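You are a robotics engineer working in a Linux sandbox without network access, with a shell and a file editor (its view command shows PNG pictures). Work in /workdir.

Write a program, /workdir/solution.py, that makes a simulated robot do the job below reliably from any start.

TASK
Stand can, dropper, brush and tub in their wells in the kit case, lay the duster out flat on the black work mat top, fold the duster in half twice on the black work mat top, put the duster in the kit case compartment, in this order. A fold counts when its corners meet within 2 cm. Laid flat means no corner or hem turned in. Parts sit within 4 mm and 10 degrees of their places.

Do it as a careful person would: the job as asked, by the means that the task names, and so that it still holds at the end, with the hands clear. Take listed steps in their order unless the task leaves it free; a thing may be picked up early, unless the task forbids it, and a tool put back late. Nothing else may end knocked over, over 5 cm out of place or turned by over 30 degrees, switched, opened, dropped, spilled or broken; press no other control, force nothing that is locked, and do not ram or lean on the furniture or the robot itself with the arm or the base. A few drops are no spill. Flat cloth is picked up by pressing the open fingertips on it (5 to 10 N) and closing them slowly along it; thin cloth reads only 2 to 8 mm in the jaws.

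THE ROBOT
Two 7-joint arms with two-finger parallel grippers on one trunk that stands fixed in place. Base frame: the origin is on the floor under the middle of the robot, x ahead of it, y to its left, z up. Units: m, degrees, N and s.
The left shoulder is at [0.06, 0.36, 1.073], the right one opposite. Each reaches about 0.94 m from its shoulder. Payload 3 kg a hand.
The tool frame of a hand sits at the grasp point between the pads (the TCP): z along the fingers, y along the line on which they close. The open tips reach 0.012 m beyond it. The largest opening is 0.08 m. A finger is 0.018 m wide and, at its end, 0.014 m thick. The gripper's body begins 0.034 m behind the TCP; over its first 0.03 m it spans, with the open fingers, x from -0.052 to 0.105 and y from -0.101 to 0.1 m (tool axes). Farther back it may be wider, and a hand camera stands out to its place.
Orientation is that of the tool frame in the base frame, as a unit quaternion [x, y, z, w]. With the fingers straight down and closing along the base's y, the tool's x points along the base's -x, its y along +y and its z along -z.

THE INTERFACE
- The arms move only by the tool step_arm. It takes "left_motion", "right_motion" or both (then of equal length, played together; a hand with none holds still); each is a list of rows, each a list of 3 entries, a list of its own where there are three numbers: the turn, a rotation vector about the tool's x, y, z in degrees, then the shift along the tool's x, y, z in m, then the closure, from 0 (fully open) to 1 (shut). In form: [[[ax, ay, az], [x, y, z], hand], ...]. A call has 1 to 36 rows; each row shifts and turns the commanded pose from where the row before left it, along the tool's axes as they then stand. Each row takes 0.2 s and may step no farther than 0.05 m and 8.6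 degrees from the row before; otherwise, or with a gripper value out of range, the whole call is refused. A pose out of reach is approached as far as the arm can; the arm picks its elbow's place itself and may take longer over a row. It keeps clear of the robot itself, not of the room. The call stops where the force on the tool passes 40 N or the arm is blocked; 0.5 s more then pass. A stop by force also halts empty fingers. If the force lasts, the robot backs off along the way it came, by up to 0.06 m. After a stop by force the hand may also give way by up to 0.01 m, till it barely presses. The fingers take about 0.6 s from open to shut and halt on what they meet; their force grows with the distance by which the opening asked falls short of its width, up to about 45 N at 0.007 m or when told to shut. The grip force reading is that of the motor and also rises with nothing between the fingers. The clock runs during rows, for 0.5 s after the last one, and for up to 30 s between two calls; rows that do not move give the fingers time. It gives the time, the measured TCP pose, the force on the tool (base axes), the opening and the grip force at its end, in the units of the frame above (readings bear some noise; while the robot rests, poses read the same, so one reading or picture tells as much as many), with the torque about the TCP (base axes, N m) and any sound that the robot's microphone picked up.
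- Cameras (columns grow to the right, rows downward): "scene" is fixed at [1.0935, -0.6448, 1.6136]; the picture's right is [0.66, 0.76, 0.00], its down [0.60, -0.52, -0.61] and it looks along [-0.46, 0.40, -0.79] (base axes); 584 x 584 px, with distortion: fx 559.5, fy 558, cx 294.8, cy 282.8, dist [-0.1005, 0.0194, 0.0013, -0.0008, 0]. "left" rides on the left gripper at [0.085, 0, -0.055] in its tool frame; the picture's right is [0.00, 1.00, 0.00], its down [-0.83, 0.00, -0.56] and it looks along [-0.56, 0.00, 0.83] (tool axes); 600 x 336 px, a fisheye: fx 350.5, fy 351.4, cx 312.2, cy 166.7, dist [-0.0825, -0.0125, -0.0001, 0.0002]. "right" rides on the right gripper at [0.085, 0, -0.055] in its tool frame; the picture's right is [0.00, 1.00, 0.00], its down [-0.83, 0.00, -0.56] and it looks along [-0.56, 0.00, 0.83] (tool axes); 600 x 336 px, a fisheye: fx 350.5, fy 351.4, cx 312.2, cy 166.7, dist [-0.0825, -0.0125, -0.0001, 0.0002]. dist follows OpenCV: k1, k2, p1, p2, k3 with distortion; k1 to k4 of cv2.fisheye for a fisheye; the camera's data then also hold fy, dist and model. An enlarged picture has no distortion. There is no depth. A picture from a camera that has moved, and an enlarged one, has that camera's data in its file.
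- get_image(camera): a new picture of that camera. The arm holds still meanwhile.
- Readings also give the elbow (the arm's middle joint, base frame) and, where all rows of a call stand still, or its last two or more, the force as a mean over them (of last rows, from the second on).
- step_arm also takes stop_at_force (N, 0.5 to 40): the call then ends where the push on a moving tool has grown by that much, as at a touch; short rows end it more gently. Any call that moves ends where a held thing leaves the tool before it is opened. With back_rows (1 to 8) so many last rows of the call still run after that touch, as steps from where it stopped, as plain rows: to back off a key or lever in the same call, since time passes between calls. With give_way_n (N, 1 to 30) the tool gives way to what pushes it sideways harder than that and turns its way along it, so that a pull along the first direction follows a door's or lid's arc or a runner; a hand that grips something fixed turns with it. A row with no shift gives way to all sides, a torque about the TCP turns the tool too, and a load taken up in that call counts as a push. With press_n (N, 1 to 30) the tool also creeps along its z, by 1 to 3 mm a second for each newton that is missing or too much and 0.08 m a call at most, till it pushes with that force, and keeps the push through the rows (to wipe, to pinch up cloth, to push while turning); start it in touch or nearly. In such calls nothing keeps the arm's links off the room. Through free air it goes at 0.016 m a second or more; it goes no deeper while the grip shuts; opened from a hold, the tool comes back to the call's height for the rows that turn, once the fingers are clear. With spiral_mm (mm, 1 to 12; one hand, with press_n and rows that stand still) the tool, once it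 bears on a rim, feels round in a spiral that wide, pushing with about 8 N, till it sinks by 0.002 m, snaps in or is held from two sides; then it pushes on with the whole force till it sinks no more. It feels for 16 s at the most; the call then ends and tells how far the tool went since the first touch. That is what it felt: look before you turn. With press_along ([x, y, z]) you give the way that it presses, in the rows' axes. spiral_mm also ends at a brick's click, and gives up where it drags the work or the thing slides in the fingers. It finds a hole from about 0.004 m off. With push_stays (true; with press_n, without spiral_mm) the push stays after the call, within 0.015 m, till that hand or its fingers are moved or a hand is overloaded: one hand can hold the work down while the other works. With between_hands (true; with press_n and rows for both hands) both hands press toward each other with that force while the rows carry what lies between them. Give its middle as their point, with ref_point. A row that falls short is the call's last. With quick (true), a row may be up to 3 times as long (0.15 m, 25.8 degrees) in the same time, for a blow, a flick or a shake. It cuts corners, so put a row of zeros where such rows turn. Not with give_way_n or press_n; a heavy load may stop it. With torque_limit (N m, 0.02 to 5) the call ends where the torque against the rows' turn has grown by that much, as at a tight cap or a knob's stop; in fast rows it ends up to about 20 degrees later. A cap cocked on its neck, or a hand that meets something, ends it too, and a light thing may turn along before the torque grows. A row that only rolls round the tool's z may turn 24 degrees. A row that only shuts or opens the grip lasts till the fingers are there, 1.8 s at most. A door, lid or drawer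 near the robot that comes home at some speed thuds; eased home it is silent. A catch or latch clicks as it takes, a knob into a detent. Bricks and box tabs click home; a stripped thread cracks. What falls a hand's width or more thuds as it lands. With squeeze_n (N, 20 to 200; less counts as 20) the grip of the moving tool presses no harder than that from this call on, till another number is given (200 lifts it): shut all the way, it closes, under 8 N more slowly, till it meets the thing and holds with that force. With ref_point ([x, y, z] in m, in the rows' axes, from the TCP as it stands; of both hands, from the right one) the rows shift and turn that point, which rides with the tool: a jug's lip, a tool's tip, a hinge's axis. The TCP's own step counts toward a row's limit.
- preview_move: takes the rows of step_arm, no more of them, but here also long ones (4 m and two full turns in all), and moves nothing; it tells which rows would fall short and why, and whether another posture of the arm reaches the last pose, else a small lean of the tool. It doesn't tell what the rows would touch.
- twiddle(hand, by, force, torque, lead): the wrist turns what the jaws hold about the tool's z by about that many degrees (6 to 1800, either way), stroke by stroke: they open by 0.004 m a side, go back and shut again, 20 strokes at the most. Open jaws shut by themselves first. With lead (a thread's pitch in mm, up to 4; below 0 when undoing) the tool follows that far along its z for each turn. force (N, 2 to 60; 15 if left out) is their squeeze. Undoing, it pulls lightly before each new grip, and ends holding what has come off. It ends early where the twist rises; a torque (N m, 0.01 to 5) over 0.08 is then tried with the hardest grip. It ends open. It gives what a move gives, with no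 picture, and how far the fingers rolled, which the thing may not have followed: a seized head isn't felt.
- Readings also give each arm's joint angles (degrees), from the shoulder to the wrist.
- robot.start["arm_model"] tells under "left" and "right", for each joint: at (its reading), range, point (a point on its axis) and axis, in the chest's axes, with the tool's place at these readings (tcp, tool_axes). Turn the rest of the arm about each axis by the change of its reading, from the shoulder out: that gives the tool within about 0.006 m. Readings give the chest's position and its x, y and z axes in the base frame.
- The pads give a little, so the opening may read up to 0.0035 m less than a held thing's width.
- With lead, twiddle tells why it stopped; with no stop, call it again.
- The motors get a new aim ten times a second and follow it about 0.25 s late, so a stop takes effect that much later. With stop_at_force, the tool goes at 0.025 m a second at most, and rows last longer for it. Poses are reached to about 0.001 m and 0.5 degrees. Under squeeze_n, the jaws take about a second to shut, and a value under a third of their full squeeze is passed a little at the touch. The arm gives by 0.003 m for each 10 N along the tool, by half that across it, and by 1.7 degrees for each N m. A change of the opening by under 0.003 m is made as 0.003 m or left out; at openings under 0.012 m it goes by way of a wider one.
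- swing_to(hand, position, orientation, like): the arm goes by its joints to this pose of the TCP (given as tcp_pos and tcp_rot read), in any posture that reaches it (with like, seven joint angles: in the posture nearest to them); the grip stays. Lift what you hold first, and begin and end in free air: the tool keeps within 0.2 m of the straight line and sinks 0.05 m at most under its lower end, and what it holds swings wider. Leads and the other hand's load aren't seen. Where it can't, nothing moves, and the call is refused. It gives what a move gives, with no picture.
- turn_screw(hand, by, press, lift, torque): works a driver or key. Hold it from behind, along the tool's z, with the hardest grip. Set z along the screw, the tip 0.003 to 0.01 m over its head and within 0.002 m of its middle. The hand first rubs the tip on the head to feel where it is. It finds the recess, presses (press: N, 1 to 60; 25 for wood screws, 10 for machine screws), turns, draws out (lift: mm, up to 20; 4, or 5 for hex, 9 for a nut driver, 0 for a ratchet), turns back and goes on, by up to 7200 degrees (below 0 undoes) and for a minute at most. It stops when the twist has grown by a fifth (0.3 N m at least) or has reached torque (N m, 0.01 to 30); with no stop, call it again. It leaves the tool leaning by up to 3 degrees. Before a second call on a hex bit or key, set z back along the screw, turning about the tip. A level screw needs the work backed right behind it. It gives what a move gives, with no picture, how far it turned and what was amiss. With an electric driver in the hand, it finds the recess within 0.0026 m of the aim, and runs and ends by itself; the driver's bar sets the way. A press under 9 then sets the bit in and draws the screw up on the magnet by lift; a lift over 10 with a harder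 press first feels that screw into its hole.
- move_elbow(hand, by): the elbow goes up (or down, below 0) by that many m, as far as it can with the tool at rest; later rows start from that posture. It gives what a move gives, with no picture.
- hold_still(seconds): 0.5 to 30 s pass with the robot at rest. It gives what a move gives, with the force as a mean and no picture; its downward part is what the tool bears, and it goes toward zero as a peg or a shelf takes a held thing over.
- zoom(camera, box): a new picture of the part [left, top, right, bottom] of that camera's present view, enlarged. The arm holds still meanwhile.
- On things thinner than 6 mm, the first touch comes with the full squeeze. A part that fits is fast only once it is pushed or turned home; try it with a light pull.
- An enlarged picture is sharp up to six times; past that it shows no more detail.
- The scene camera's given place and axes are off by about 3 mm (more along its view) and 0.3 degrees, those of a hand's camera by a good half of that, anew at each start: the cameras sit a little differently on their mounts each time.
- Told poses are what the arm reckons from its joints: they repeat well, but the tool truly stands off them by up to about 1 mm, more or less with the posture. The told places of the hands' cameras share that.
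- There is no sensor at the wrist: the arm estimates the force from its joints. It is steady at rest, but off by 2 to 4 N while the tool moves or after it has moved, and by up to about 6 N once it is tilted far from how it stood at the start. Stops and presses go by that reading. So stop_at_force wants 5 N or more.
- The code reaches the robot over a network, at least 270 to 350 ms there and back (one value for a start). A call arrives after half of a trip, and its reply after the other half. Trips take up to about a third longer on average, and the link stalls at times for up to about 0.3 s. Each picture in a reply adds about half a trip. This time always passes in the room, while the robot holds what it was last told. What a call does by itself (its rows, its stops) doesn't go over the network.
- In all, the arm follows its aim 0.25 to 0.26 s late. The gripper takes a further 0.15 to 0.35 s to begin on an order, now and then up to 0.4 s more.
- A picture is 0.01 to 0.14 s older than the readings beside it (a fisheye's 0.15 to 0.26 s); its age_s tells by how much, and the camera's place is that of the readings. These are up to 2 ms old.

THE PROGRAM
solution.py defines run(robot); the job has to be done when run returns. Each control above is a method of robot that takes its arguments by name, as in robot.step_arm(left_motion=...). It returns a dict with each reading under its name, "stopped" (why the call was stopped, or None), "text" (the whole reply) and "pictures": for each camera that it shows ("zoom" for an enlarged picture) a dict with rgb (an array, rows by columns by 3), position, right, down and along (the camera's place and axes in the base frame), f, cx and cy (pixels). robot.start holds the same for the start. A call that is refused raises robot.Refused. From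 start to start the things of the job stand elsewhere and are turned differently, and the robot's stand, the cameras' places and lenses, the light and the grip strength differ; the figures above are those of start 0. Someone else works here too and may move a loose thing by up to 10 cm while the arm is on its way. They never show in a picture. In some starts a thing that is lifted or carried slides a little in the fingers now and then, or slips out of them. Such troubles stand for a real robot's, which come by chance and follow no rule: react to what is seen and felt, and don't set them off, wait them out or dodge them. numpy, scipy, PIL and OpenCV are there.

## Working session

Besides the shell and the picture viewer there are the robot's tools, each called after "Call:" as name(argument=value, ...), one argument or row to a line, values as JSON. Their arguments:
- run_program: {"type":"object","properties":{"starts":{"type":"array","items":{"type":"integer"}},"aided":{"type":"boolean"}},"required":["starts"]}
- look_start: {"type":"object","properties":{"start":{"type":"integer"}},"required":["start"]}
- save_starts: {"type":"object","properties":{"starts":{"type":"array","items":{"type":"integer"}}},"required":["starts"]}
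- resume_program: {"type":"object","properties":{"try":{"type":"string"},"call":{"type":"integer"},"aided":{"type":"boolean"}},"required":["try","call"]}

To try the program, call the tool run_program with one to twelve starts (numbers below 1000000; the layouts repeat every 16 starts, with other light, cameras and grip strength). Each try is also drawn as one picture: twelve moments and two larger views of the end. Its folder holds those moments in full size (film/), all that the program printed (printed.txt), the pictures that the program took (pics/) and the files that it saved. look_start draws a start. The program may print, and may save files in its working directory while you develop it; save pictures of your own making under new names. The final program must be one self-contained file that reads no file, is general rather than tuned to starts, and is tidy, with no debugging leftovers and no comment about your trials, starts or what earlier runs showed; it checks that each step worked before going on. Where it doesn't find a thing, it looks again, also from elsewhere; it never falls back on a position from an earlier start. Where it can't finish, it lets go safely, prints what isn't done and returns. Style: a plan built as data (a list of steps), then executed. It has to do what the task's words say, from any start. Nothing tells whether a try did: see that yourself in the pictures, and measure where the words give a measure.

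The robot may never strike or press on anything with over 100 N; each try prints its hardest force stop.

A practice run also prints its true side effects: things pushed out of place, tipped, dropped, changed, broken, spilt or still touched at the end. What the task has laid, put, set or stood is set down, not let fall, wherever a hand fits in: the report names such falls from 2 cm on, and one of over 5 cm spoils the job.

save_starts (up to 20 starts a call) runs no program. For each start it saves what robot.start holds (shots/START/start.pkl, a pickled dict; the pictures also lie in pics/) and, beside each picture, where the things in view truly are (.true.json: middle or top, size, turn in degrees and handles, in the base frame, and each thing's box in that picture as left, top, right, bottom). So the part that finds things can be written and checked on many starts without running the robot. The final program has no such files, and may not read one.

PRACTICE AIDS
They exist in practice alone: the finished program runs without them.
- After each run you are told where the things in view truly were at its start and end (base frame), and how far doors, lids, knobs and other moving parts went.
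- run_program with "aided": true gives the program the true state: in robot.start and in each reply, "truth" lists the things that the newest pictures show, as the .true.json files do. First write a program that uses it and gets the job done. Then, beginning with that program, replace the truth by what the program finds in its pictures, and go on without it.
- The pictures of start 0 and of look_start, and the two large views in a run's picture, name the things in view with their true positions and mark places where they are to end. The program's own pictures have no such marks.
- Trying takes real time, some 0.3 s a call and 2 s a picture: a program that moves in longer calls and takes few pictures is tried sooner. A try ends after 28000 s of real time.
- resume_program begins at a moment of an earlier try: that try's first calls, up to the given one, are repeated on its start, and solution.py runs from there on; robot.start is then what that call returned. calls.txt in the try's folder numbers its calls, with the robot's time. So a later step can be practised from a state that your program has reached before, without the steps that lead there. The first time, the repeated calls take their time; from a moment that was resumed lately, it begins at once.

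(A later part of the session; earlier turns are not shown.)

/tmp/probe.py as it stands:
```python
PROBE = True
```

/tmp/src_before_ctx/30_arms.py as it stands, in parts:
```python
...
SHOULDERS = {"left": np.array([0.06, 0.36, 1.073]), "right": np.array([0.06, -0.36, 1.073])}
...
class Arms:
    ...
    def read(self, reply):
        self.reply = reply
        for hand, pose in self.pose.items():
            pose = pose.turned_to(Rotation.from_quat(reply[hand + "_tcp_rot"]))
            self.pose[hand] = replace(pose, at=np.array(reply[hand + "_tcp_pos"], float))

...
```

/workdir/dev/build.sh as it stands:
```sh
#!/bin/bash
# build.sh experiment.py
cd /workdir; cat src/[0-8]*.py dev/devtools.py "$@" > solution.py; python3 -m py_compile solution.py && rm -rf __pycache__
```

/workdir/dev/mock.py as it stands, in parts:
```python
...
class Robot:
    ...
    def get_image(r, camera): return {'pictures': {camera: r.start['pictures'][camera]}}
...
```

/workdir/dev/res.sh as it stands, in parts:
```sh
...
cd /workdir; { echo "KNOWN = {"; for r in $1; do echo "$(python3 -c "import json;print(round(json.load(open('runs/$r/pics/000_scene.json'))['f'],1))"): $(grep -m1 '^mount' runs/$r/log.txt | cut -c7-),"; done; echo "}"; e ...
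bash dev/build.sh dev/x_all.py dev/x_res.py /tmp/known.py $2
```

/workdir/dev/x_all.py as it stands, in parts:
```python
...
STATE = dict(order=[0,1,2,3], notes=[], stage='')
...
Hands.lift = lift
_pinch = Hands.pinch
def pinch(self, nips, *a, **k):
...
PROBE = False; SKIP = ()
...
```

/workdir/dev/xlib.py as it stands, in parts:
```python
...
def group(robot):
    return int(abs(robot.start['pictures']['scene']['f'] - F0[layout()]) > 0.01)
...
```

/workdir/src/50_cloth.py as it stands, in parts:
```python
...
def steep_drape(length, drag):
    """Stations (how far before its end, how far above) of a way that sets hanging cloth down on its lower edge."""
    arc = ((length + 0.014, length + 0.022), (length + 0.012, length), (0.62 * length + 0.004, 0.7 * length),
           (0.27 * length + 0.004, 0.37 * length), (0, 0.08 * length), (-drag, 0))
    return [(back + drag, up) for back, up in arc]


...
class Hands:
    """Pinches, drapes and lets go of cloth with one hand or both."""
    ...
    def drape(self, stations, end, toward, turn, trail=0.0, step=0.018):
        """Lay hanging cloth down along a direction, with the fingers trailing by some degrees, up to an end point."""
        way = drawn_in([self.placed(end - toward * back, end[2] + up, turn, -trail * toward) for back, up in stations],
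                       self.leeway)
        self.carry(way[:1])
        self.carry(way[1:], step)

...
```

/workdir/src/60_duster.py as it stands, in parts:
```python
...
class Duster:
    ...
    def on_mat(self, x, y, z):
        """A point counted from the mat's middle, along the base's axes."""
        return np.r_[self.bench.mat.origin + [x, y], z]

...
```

View /tmp/m.png

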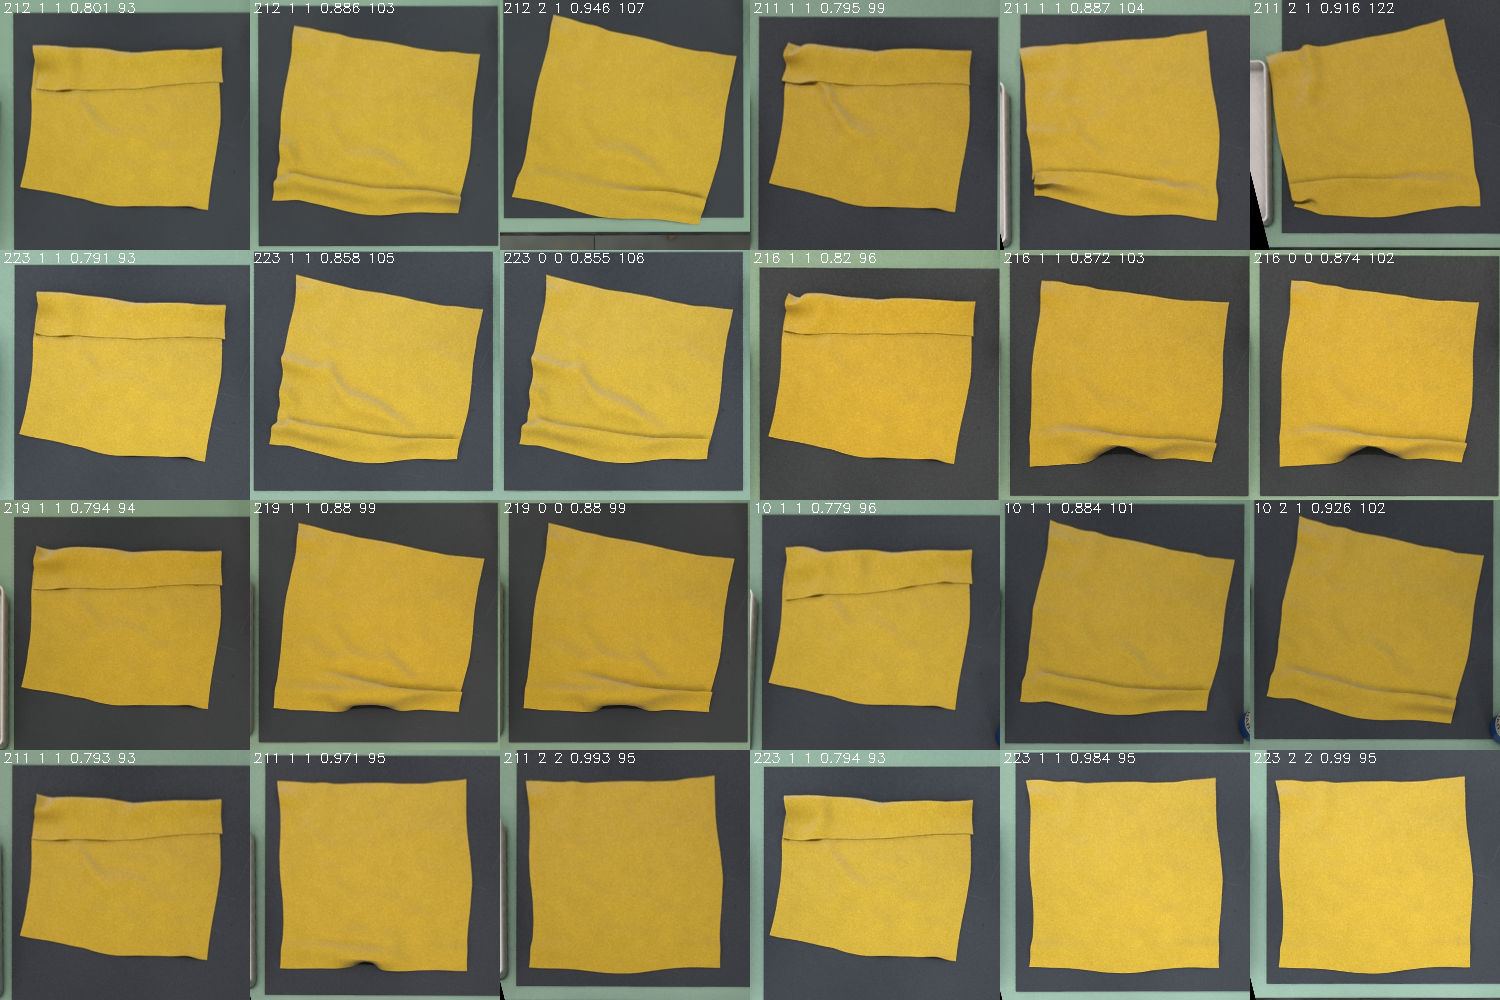

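```bash
cd /workdir; grep "===== lay the duster flat" -m1 -A13 runs/086_start223/log.txt | grep -v "REC" | cut -c1-330; echo; grep "===== lay the duster flat" -m1 -A13 runs/087_start223/log.txt | grep -v "REC" | cut -c1-330; diff <(sed -n '/^class Duster/,/^# ---.*the plan/p' runs/086_start223/solution.py) <(sed -n '/^class Duster/,/^# ---.*the plan/p' runs/087_start223/solution.py); sed -n 28,40p runs/087_start223/calls.txt | cut -c1-200
```

```text
===== lay the duster flat call 107
#108 t=212.6 real=300 l16,r16   | l [0.6846,-0.0049,0.78] F[1.5,0.5,-0.1] w0.0402 g0.1 J[33,53,-3,81,4,46,-70] | r [0.6502,-0.2394,0.7791] F[0.4,0.2,-0.6] w0.0402 g0.1 J[4,36,7,114,-8,30,-65]
#109 t=214.4 real=302 l4,r4,stop_at_force=7   | l [0.685,-0.0054,0.7575] F[1.0,0.0,0.1] w0.0402 g0.1 J[33,56,-3,80,4,44,-70] | r [0.6514,-0.2389,0.7572] F[-0.7,1.0,-0.1] w0.0402 g0.2 J[5,40,6,113,-9,28,-64]
#110 t=218.1 real=312 l14,r14,press_n=7,press_along=[-0.001309557784704814, 0.0015091698579326714, 0.9999980037303816]   | l [0.7053,-0.0085,0.7556] F[-1.6,0.9,7.7] w0.0021 g44.1 J[32,60,-3,72,3,47,-70] | r [0.6726,-0.2403,0.7559] F[-3.0,1.3,7.3] w0.0024 g27.5 J[4,42,7,108,-9,30,-65]
#111 t=221.1 real=320 l11,r11   | l [0.7064,-0.0087,0.9983] F[0.7,1.1,-0.4] w0.0021 g44.3 J[31,40,-2,70,1,69,-69] | r [0.6718,-0.2398,0.9981] F[0.3,0.4,-1.2] w0.0024 g27.4 J[1,17,11,107,-4,56,-68]
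#112 t=224.0 real=329 l9,r9   | l [0.8786,-0.0111,1.0031] F[1.2,-0.4,0.0] w0.0021 g43.6 J[26,57,-4,57,5,24,-68] | r [0.8817,-0.2485,1.0063] F[-1.0,3.4,-3.3] w0.0024 g27.0 J[2,50,10,57,-9,57,-79]
#113 t=228.3 real=344 l17,r17   | l [0.6463,-0.0145,0.7672] F[0.5,0.7,1.4] w0.0021 g43.4 J[36,50,-4,90,4,40,-60] | r [0.6462,-0.2492,0.7693] F[0.5,1.6,0.0] w0.0024 g27.1 J[1,37,9,115,-12,28,-71]
#114 t=229.7 real=348 l3,r3   | l [0.6547,-0.0147,0.7568] F[0.3,0.7,0.9] w0.0021 g43.7 J[35,52,-4,87,4,40,-60] | r [0.6538,-0.2492,0.7568] F[-2.0,0.2,-0.2] w0.0024 g26.8 J[1,40,9,113,-12,28,-71]
#115 t=233.4 real=357 l14,r14,press_n=4,press_along=[-2.0090532448461492e-06, -0.0014143988485357192, 0.9999989997354303]   | l [0.629,-0.0137,0.756] F[1.6,2.7,3.6] w0.0522 g0.1 J[36,49,-3,94,4,37,-59] | r [0.6296,-0.2496,0.7563] F[1.2,-0.4,3.1] w0.0522 g0.0 J[1,37,9,118,-12,25,-70]
#116 t=235.8 real=360 l4,r4   | l [0.6288,0.0101,0.8547] F[0.1,1.1,-0.4] w0.0525 g0.1 J[35,36,-3,100,3,43,-60] | r [0.6294,-0.274,0.8535] F[-0.7,2.5,0.8] w0.0522 g0.1 J[-4,24,12,122,-9,34,-75]
#117 t=239.9 real=364 l16,r16   | l [0.5205,0.2498,1.0408] F[0.0,0.1,1.8] w0.0405 g0.0 J[23,-11,-10,135,-2,55,-75] | r [0.5393,-0.1454,1.1292] F[0.6,-0.5,-0.8] w0.0399 g0.2 J[4,-6,20,117,2,69,22]
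#118 zoom camera=right,box=[177, 17, 447, 287]
   JUDGE 1 1 0.984 95 {'name': 'duster', 'centre': [0.723, -0.13, 0.743], 'corners': [[0.592, -0.263, 0.743], [0.862, -0.259, 0.743], [0.858, 0.009, 0.743], [0.594, 0.005, 0.743]], 'top_z': 0.749, 'own_corners': [[0.858, 0.009, 0.743], [0.862, -0.259, 0.743], [0.592, -0.263, 0.743], [0.594, 0.005, 0.743]], 'lies_open': 1.0}

===== lay the duster flat call 29
#30 t=78.0 real=128 l16,r16   | l [0.6834,-0.0039,0.78] F[-0.8,0.8,0.5] w0.0405 g0.2 J[23,54,10,81,-11,46,-62] R-0.1 T-0.06 | r [0.6484,-0.2377,0.7802] F[1.2,1.1,-1.3] w0.0402 g0.0 J[16,36,-4,114,4,30,-73] R-0.06 T-0.38
#31 t=80.5 real=132 l4,r4,stop_at_force=7   | l [0.6834,-0.004,0.7568] F[-0.7,1.1,0.8] w0.0405 g0.0 J[23,56,10,80,-11,45,-62] R-0.1 T0.03 | r [0.6488,-0.2359,0.758] F[0.1,1.5,-1.4] w0.0402 g0.0 J[15,39,-3,113,5,28,-73] R0.21 T-0.30
#32 t=84.2 real=141 l14,r14,press_n=7,press_along=[-0.00010716892703781334, -0.0014113133346310021, 0.9999989983542447]   | l [0.7028,-0.0077,0.7554] F[-0.8,1.5,7.7] w0.0024 g29.4 J[23,60,10,73,-11,47,-63] R0.16 T0.14 | r [0.6685,-0.2383,0.7559] F[-2.8,2.2,7.9] w0.0027 g6.6 J[15,42,-3,109,4,30,-73] R0.01 T-0.10
#33 t=87.2 real=147 r8   | r [0.6688,-0.2386,0.7561] F[1.4,1.5,0.6] w0.0024 g32.8 J[15,42,-3,109,4,30,-73] R0.0 T-0.16
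#34 t=90.4 real=155 l11,r11   | l [0.7033,-0.0071,0.9997] F[1.3,1.8,0.7] w0.0024 g29.7 J[21,40,13,71,-9,70,-64] R0.06 T0.14 | r [0.6688,-0.2405,0.9993] F[0.1,-1.2,-0.2] w0.0024 g32.5 J[14,16,-3,108,1,56,-71] R0.06 T-0.20
#35 t=93.3 real=164 l9,r9   | l [0.8774,-0.0118,1.0038] F[-0.4,-1.2,-0.6] w0.0024 g30.3 J[19,57,8,57,-12,24,-59] R22.65 T0.04 | r [0.8814,-0.2478,1.0066] F[1.5,0.2,-2.4] w0.0021 g32.8 J[10,49,-3,60,3,54,-83] R-11.2 T-0.31
#36 t=98.5 real=178 l18,r18   | l [0.6569,-0.0158,0.7689] F[0.7,1.3,0.4] w0.0024 g29.7 J[24,52,10,86,-12,42,-51] R0.16 T0.07 | r [0.6574,-0.2501,0.7683] F[-1.0,0.9,-1.1] w0.0021 g31.6 J[13,38,-3,113,3,29,-81] R-0.1 T0.16
#37 t=100.0 real=182 l3,r3   | l [0.666,-0.0166,0.759] F[0.2,-0.5,2.9] w0.0024 g29.2 J[24,54,10,83,-12,43,-52] R0.21 T0.10 | r [0.6657,-0.2502,0.758] F[0.0,1.7,-0.1] w0.0024 g32.7 J[13,40,-3,110,3,29,-81] R-0.05 T-0.37
#38 t=103.7 real=192 l14,r14,press_n=4,press_along=[-0.0021246448176422167, -0.0021186345190349824, 0.9999954986259556]   | l [0.6406,-0.016,0.7555] F[0.5,0.7,3.0] w0.0516 g0.1 J[25,51,10,90,-12,39,-50] R0.37 T0.04 | r [0.6404,-0.2505,0.7573] F[1.4,1.2,4.8] w0.0522 g0.0 J[13,38,-2,116,3,26,-81] R-0.16 T-0.37
#39 t=105.3 real=194 l4,r4   | l [0.6405,0.0093,0.853] F[1.2,0.0,-1.2] w0.0516 g0.0 J[21,38,12,97,-11,46,-52] R0.1 T0.10 | r [0.6398,-0.2756,0.8542] F[0.1,0.2,-1.0] w0.0522 g0.1 J[11,25,-3,120,2,35,-83] R-0.16 T-0.05
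#40 t=110.9 real=199 l17,r17   | l [0.5198,0.251,1.0379] F[0.5,-0.1,-0.4] w0.0396 g0.2 J[5,-11,8,136,2,54,-78] R0.21 T0.04 | r [0.5394,-0.1431,1.1293] F[-0.4,0.5,-1.9] w0.0402 g0.1 J[21,-6,3,117,0,69,24] R-0.0 T-0.03
#41 zoom camera=right,box=[177, 18, 446, 287]
   JUDGE 1 1 0.858 105 {'name': 'duster', 'centre': [0.713, -0.148, 0.745], 'corners': [[0.816, -0.3, 0.743], [0.865, -0.036, 0.743], [0.625, 0.002, 0.743], [0.603, -0.263, 0.745]], 'top_z': 0.757, 'own_corners': [[0.865, -0.036, 0.743], [0.816, -0.3, 0.743], [0.603, -0.263, 0.745], [0.625, 0.002, 0.743]], 'lies_open': 0.89}
90a91,92
>         if np.linalg.norm(nips["left"].at - nips["right"].at) < 0.155:
>             del nips["left"]        # there is no room for both hands
133c135,138
<         self.hands.drape(steep_drape(length, 0.008), self.on_mat(inset - 0.133, 0.012, 0.768), toward, -forward, step=0.022)
---
> 
>         # The hands come down the last bit backward, so that the hem in front of them lands outward.
>         self.hands.drape([*steep_drape(length, 0.008)[:-1], (0, 0.018), (0.012, 0)],
>                          self.on_mat(inset - 0.133, 0.012, 0.768), toward, -forward, step=0.022)
152,153c157,159
<         self.hands.drape(steep_drape(length, 0.012), self.on_mat(-0.045, 0.012, 0.761) + toward * (length - DUSTER_SIDE / 4),
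<                          toward, FOLD_HEADING - 90 - line, trail=12)
---
>         middle = self.on_mat(np.clip(0.695 - self.bench.mat.origin[0], -0.055, -0.045), 0.012, 0.761)
>         self.hands.drape(steep_drape(length, 0.012), middle + toward * (length - DUSTER_SIDE / 4), toward,
>                          FOLD_HEADING - 90 - line, trail=12)
175c181
<                          thickest=0.0055, leeway=0)
---
>                          thickest=0.0055, leeway=0, force=12)
28 73.2 s step_arm
29 73.6 s zoom
30 78.0 s step_arm
31 80.5 s step_arm
32 84.2 s step_arm
33 87.2 s step_arm
34 90.4 s step_arm
35 93.3 s step_arm
36 98.5 s step_arm
37 100.0 s step_arm
38 103.7 s step_arm
39 105.3 s step_arm
40 110.9 s step_arm
```

```bash
cd /workdir; ls runs/087_start223/film; for s in 211 212 213 223 209 5 6 7 216 219 4 10; do echo $s $(grep "JUDGE 1" runs/087_start$s/log.txt | head -2 | python3 -c "
import sys,re
for l in sys.stdin: print(l.split()[3], re.search(r\"'own_corners': (.*?\]\])\",l).group(1).replace(', 0.743','').replace(', 0.745',''))"); done; echo;  for s in 211 212 213 223 209; do echo $s $(grep "JUDGE 1" runs/086_start$s/log.txt | head -2 | python3 -c "
import sys,re
for l in sys.stdin: print(l.split()[3], re.search(r\"'own_corners': (.*?\]\])\",l).group(1).replace(', 0.743','').replace(', 0.745',''))"); done
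```

```text
00_0s.png
01_27s.png
02_52s.png
03_87s.png
04_111s.png
05_150s.png
06_188s.png
07_234s.png
08_295s.png
09_393s.png
10_488s.png
11_608s.png
211 0.795 [[0.804, -0.01, 0.748], [0.801, -0.274, 0.744], [0.623, -0.254], [0.663, 0.009]] 0.887 [[0.85, 0.025], [0.876, -0.239], [0.608, -0.254], [0.642, 0.003]]
212 0.801 [[0.788, -0.008, 0.747], [0.799, -0.271], [0.619, -0.249], [0.653, 0.015]] 0.886 [[0.869, -0.027], [0.83, -0.289], [0.606, -0.257], [0.624, 0.005]]
213 0.788 [[0.792, -0.011, 0.755], [0.787, -0.278, 0.744], [0.618, -0.247], [0.66, 0.015]] 0.921 [[0.87, 0.005], [0.871, -0.262], [0.626, -0.257], [0.606, 0.003]]
223 0.791 [[0.796, -0.006, 0.751], [0.792, -0.274, 0.744], [0.619, -0.245], [0.658, 0.017]] 0.858 [[0.865, -0.036], [0.816, -0.3], [0.603, -0.263], [0.625, 0.002]]
209 0.804 [[0.85, -0.006, 0.746], [0.845, -0.274], [0.665, -0.246], [0.705, 0.017]] 0.919 [[0.896, -0.029], [0.853, -0.293], [0.616, -0.253], [0.653, 0.01]]
5 0.799 [[0.792, -0.01, 0.749], [0.797, -0.277], [0.619, -0.25], [0.656, 0.013]] 0.936 [[0.866, 0.011], [0.873, -0.258], [0.612, -0.261], [0.605, 0.001, 0.744]]
6 0.779 [[0.791, -0.008, 0.748], [0.778, -0.275, 0.747], [0.612, -0.244], [0.657, 0.018]] 0.941 [[0.867, -0.037], [0.817, -0.299], [0.569, -0.255], [0.62, 0.006]]
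7 0.79 [[0.776, -0.01, 0.748], [0.798, -0.277, 0.744], [0.618, -0.253], [0.653, 0.011]] 0.895 [[0.863, -0.03], [0.819, -0.294], [0.591, -0.259], [0.622, 0.003]]
216 0.82 [[0.807, -0.011, 0.747], [0.802, -0.278, 0.744], [0.623, -0.251], [0.661, 0.011]] 0.872 [[0.862, -0.021], [0.833, -0.286], [0.607, -0.262], [0.6, -0.004]]
219 0.794 [[0.794, -0.004, 0.746], [0.8, -0.27, 0.744], [0.626, -0.251], [0.657, 0.013]] 0.88 [[0.87, -0.033], [0.819, -0.296], [0.602, -0.259], [0.608, 0.003]]
4 0.805 [[0.79, -0.01, 0.747], [0.799, -0.278], [0.62, -0.25], [0.658, 0.013]] 0.915 [[0.867, -0.029], [0.82, -0.293], [0.591, -0.259, 0.744], [0.614, 0.007]]
10 0.779 [[0.774, -0.011, 0.748], [0.8, -0.273, 0.744], [0.622, -0.25], [0.66, 0.015]] 0.884 [[0.875, -0.04], [0.819, -0.301], [0.606, -0.261], [0.619, 0.003]]

211 0.793 [[0.79, -0.005, 0.748], [0.801, -0.273, 0.744], [0.624, -0.252], [0.657, 0.013]] 0.971 [[0.861, 0.007], [0.865, -0.26], [0.594, -0.262], [0.597, 0.002]]
212 0.782 [[0.793, -0.005, 0.749], [0.795, -0.266, 0.744], [0.621, -0.249], [0.656, 0.016]] 0.935 [[0.844, 0.018], [0.862, -0.246], [0.594, -0.263], [0.609, -0.001]]
213 0.748 [[0.778, -0.012, 0.748], [0.794, -0.272, 0.744], [0.618, -0.251], [0.664, 0.012]] 0.93 [[0.84, 0.022], [0.862, -0.244], [0.593, -0.264], [0.582, -0.015, 0.752]]
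223 0.794 [[0.791, -0.005, 0.752], [0.801, -0.272], [0.622, -0.248], [0.659, 0.016]] 0.984 [[0.858, 0.009], [0.862, -0.259], [0.592, -0.263], [0.594, 0.005]]
209 0.789 [[0.837, -0.004, 0.747], [0.84, -0.27, 0.744], [0.664, -0.247], [0.701, 0.017]] 0.977 [[0.89, 0.011], [0.895, -0.255], [0.626, -0.259], [0.628, 0.009]]
```

View /workdir/runs/087_start223/film.png

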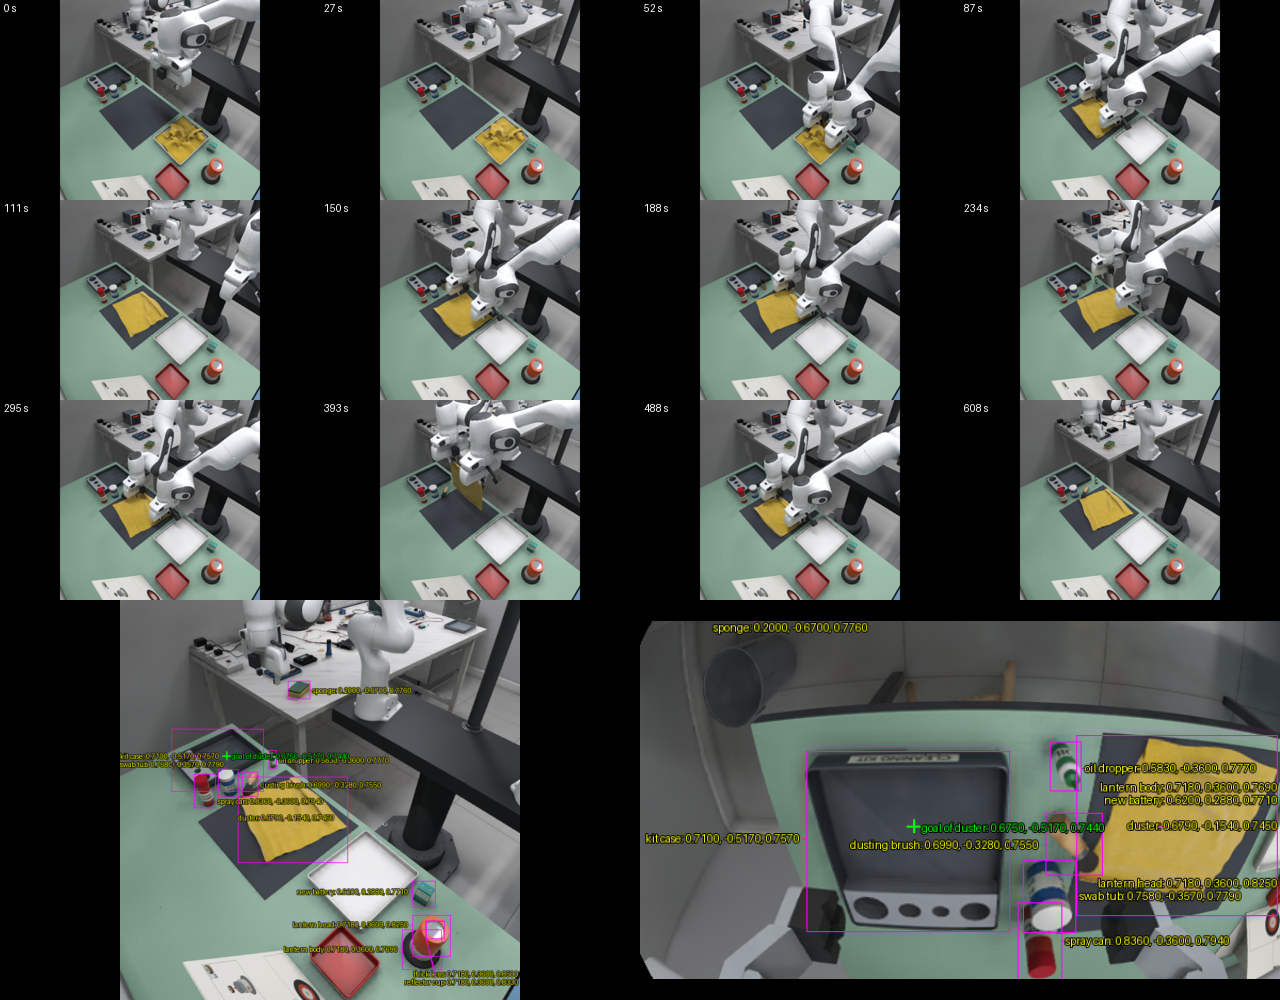

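```bash
cd /workdir; python3 - <<'E'
def sub(path, old, new):
    s=open(path).read(); assert s.count(old)==1,(path,old,s.count(old)); open(path,'w').write(s.replace(old,new))
sub('src/60_duster.py','''
        # The hands come down the last bit backward, so that the hem in front of them lands outward.
        self.hands.drape([*steep_drape(length, 0.008)[:-1], (0, 0.018), (0.012, 0)],
                         self.on_mat(inset - 0.133, 0.012, 0.768), toward, -forward, step=0.022)''','''        self.hands.drape(steep_drape(length, 0.008), self.on_mat(inset - 0.133, 0.012, 0.768), toward, -forward, step=0.022)''')
sub('dev/x_all.py','_pinch = Hands.pinch','''_press = Hands.press
def press(self, ways, force):
    look = PROBE and STATE['stage'].startswith('lay') and force == 4 and self.held
    if look:
        for c in SHOULDERS: self.arms.robot.get_image(camera=c)
    _press(self, ways, force)
    if look:
        for c in SHOULDERS: self.arms.robot.get_image(camera=c)
Hands.press = press
_pinch = Hands.pinch''')
E
bash dev/build.sh dev/x_all.py /tmp/probe.py; python3 dev/mock2.py 1 | tail -3
```

```text
fold_once 3
fold_again 4
stow 5
```

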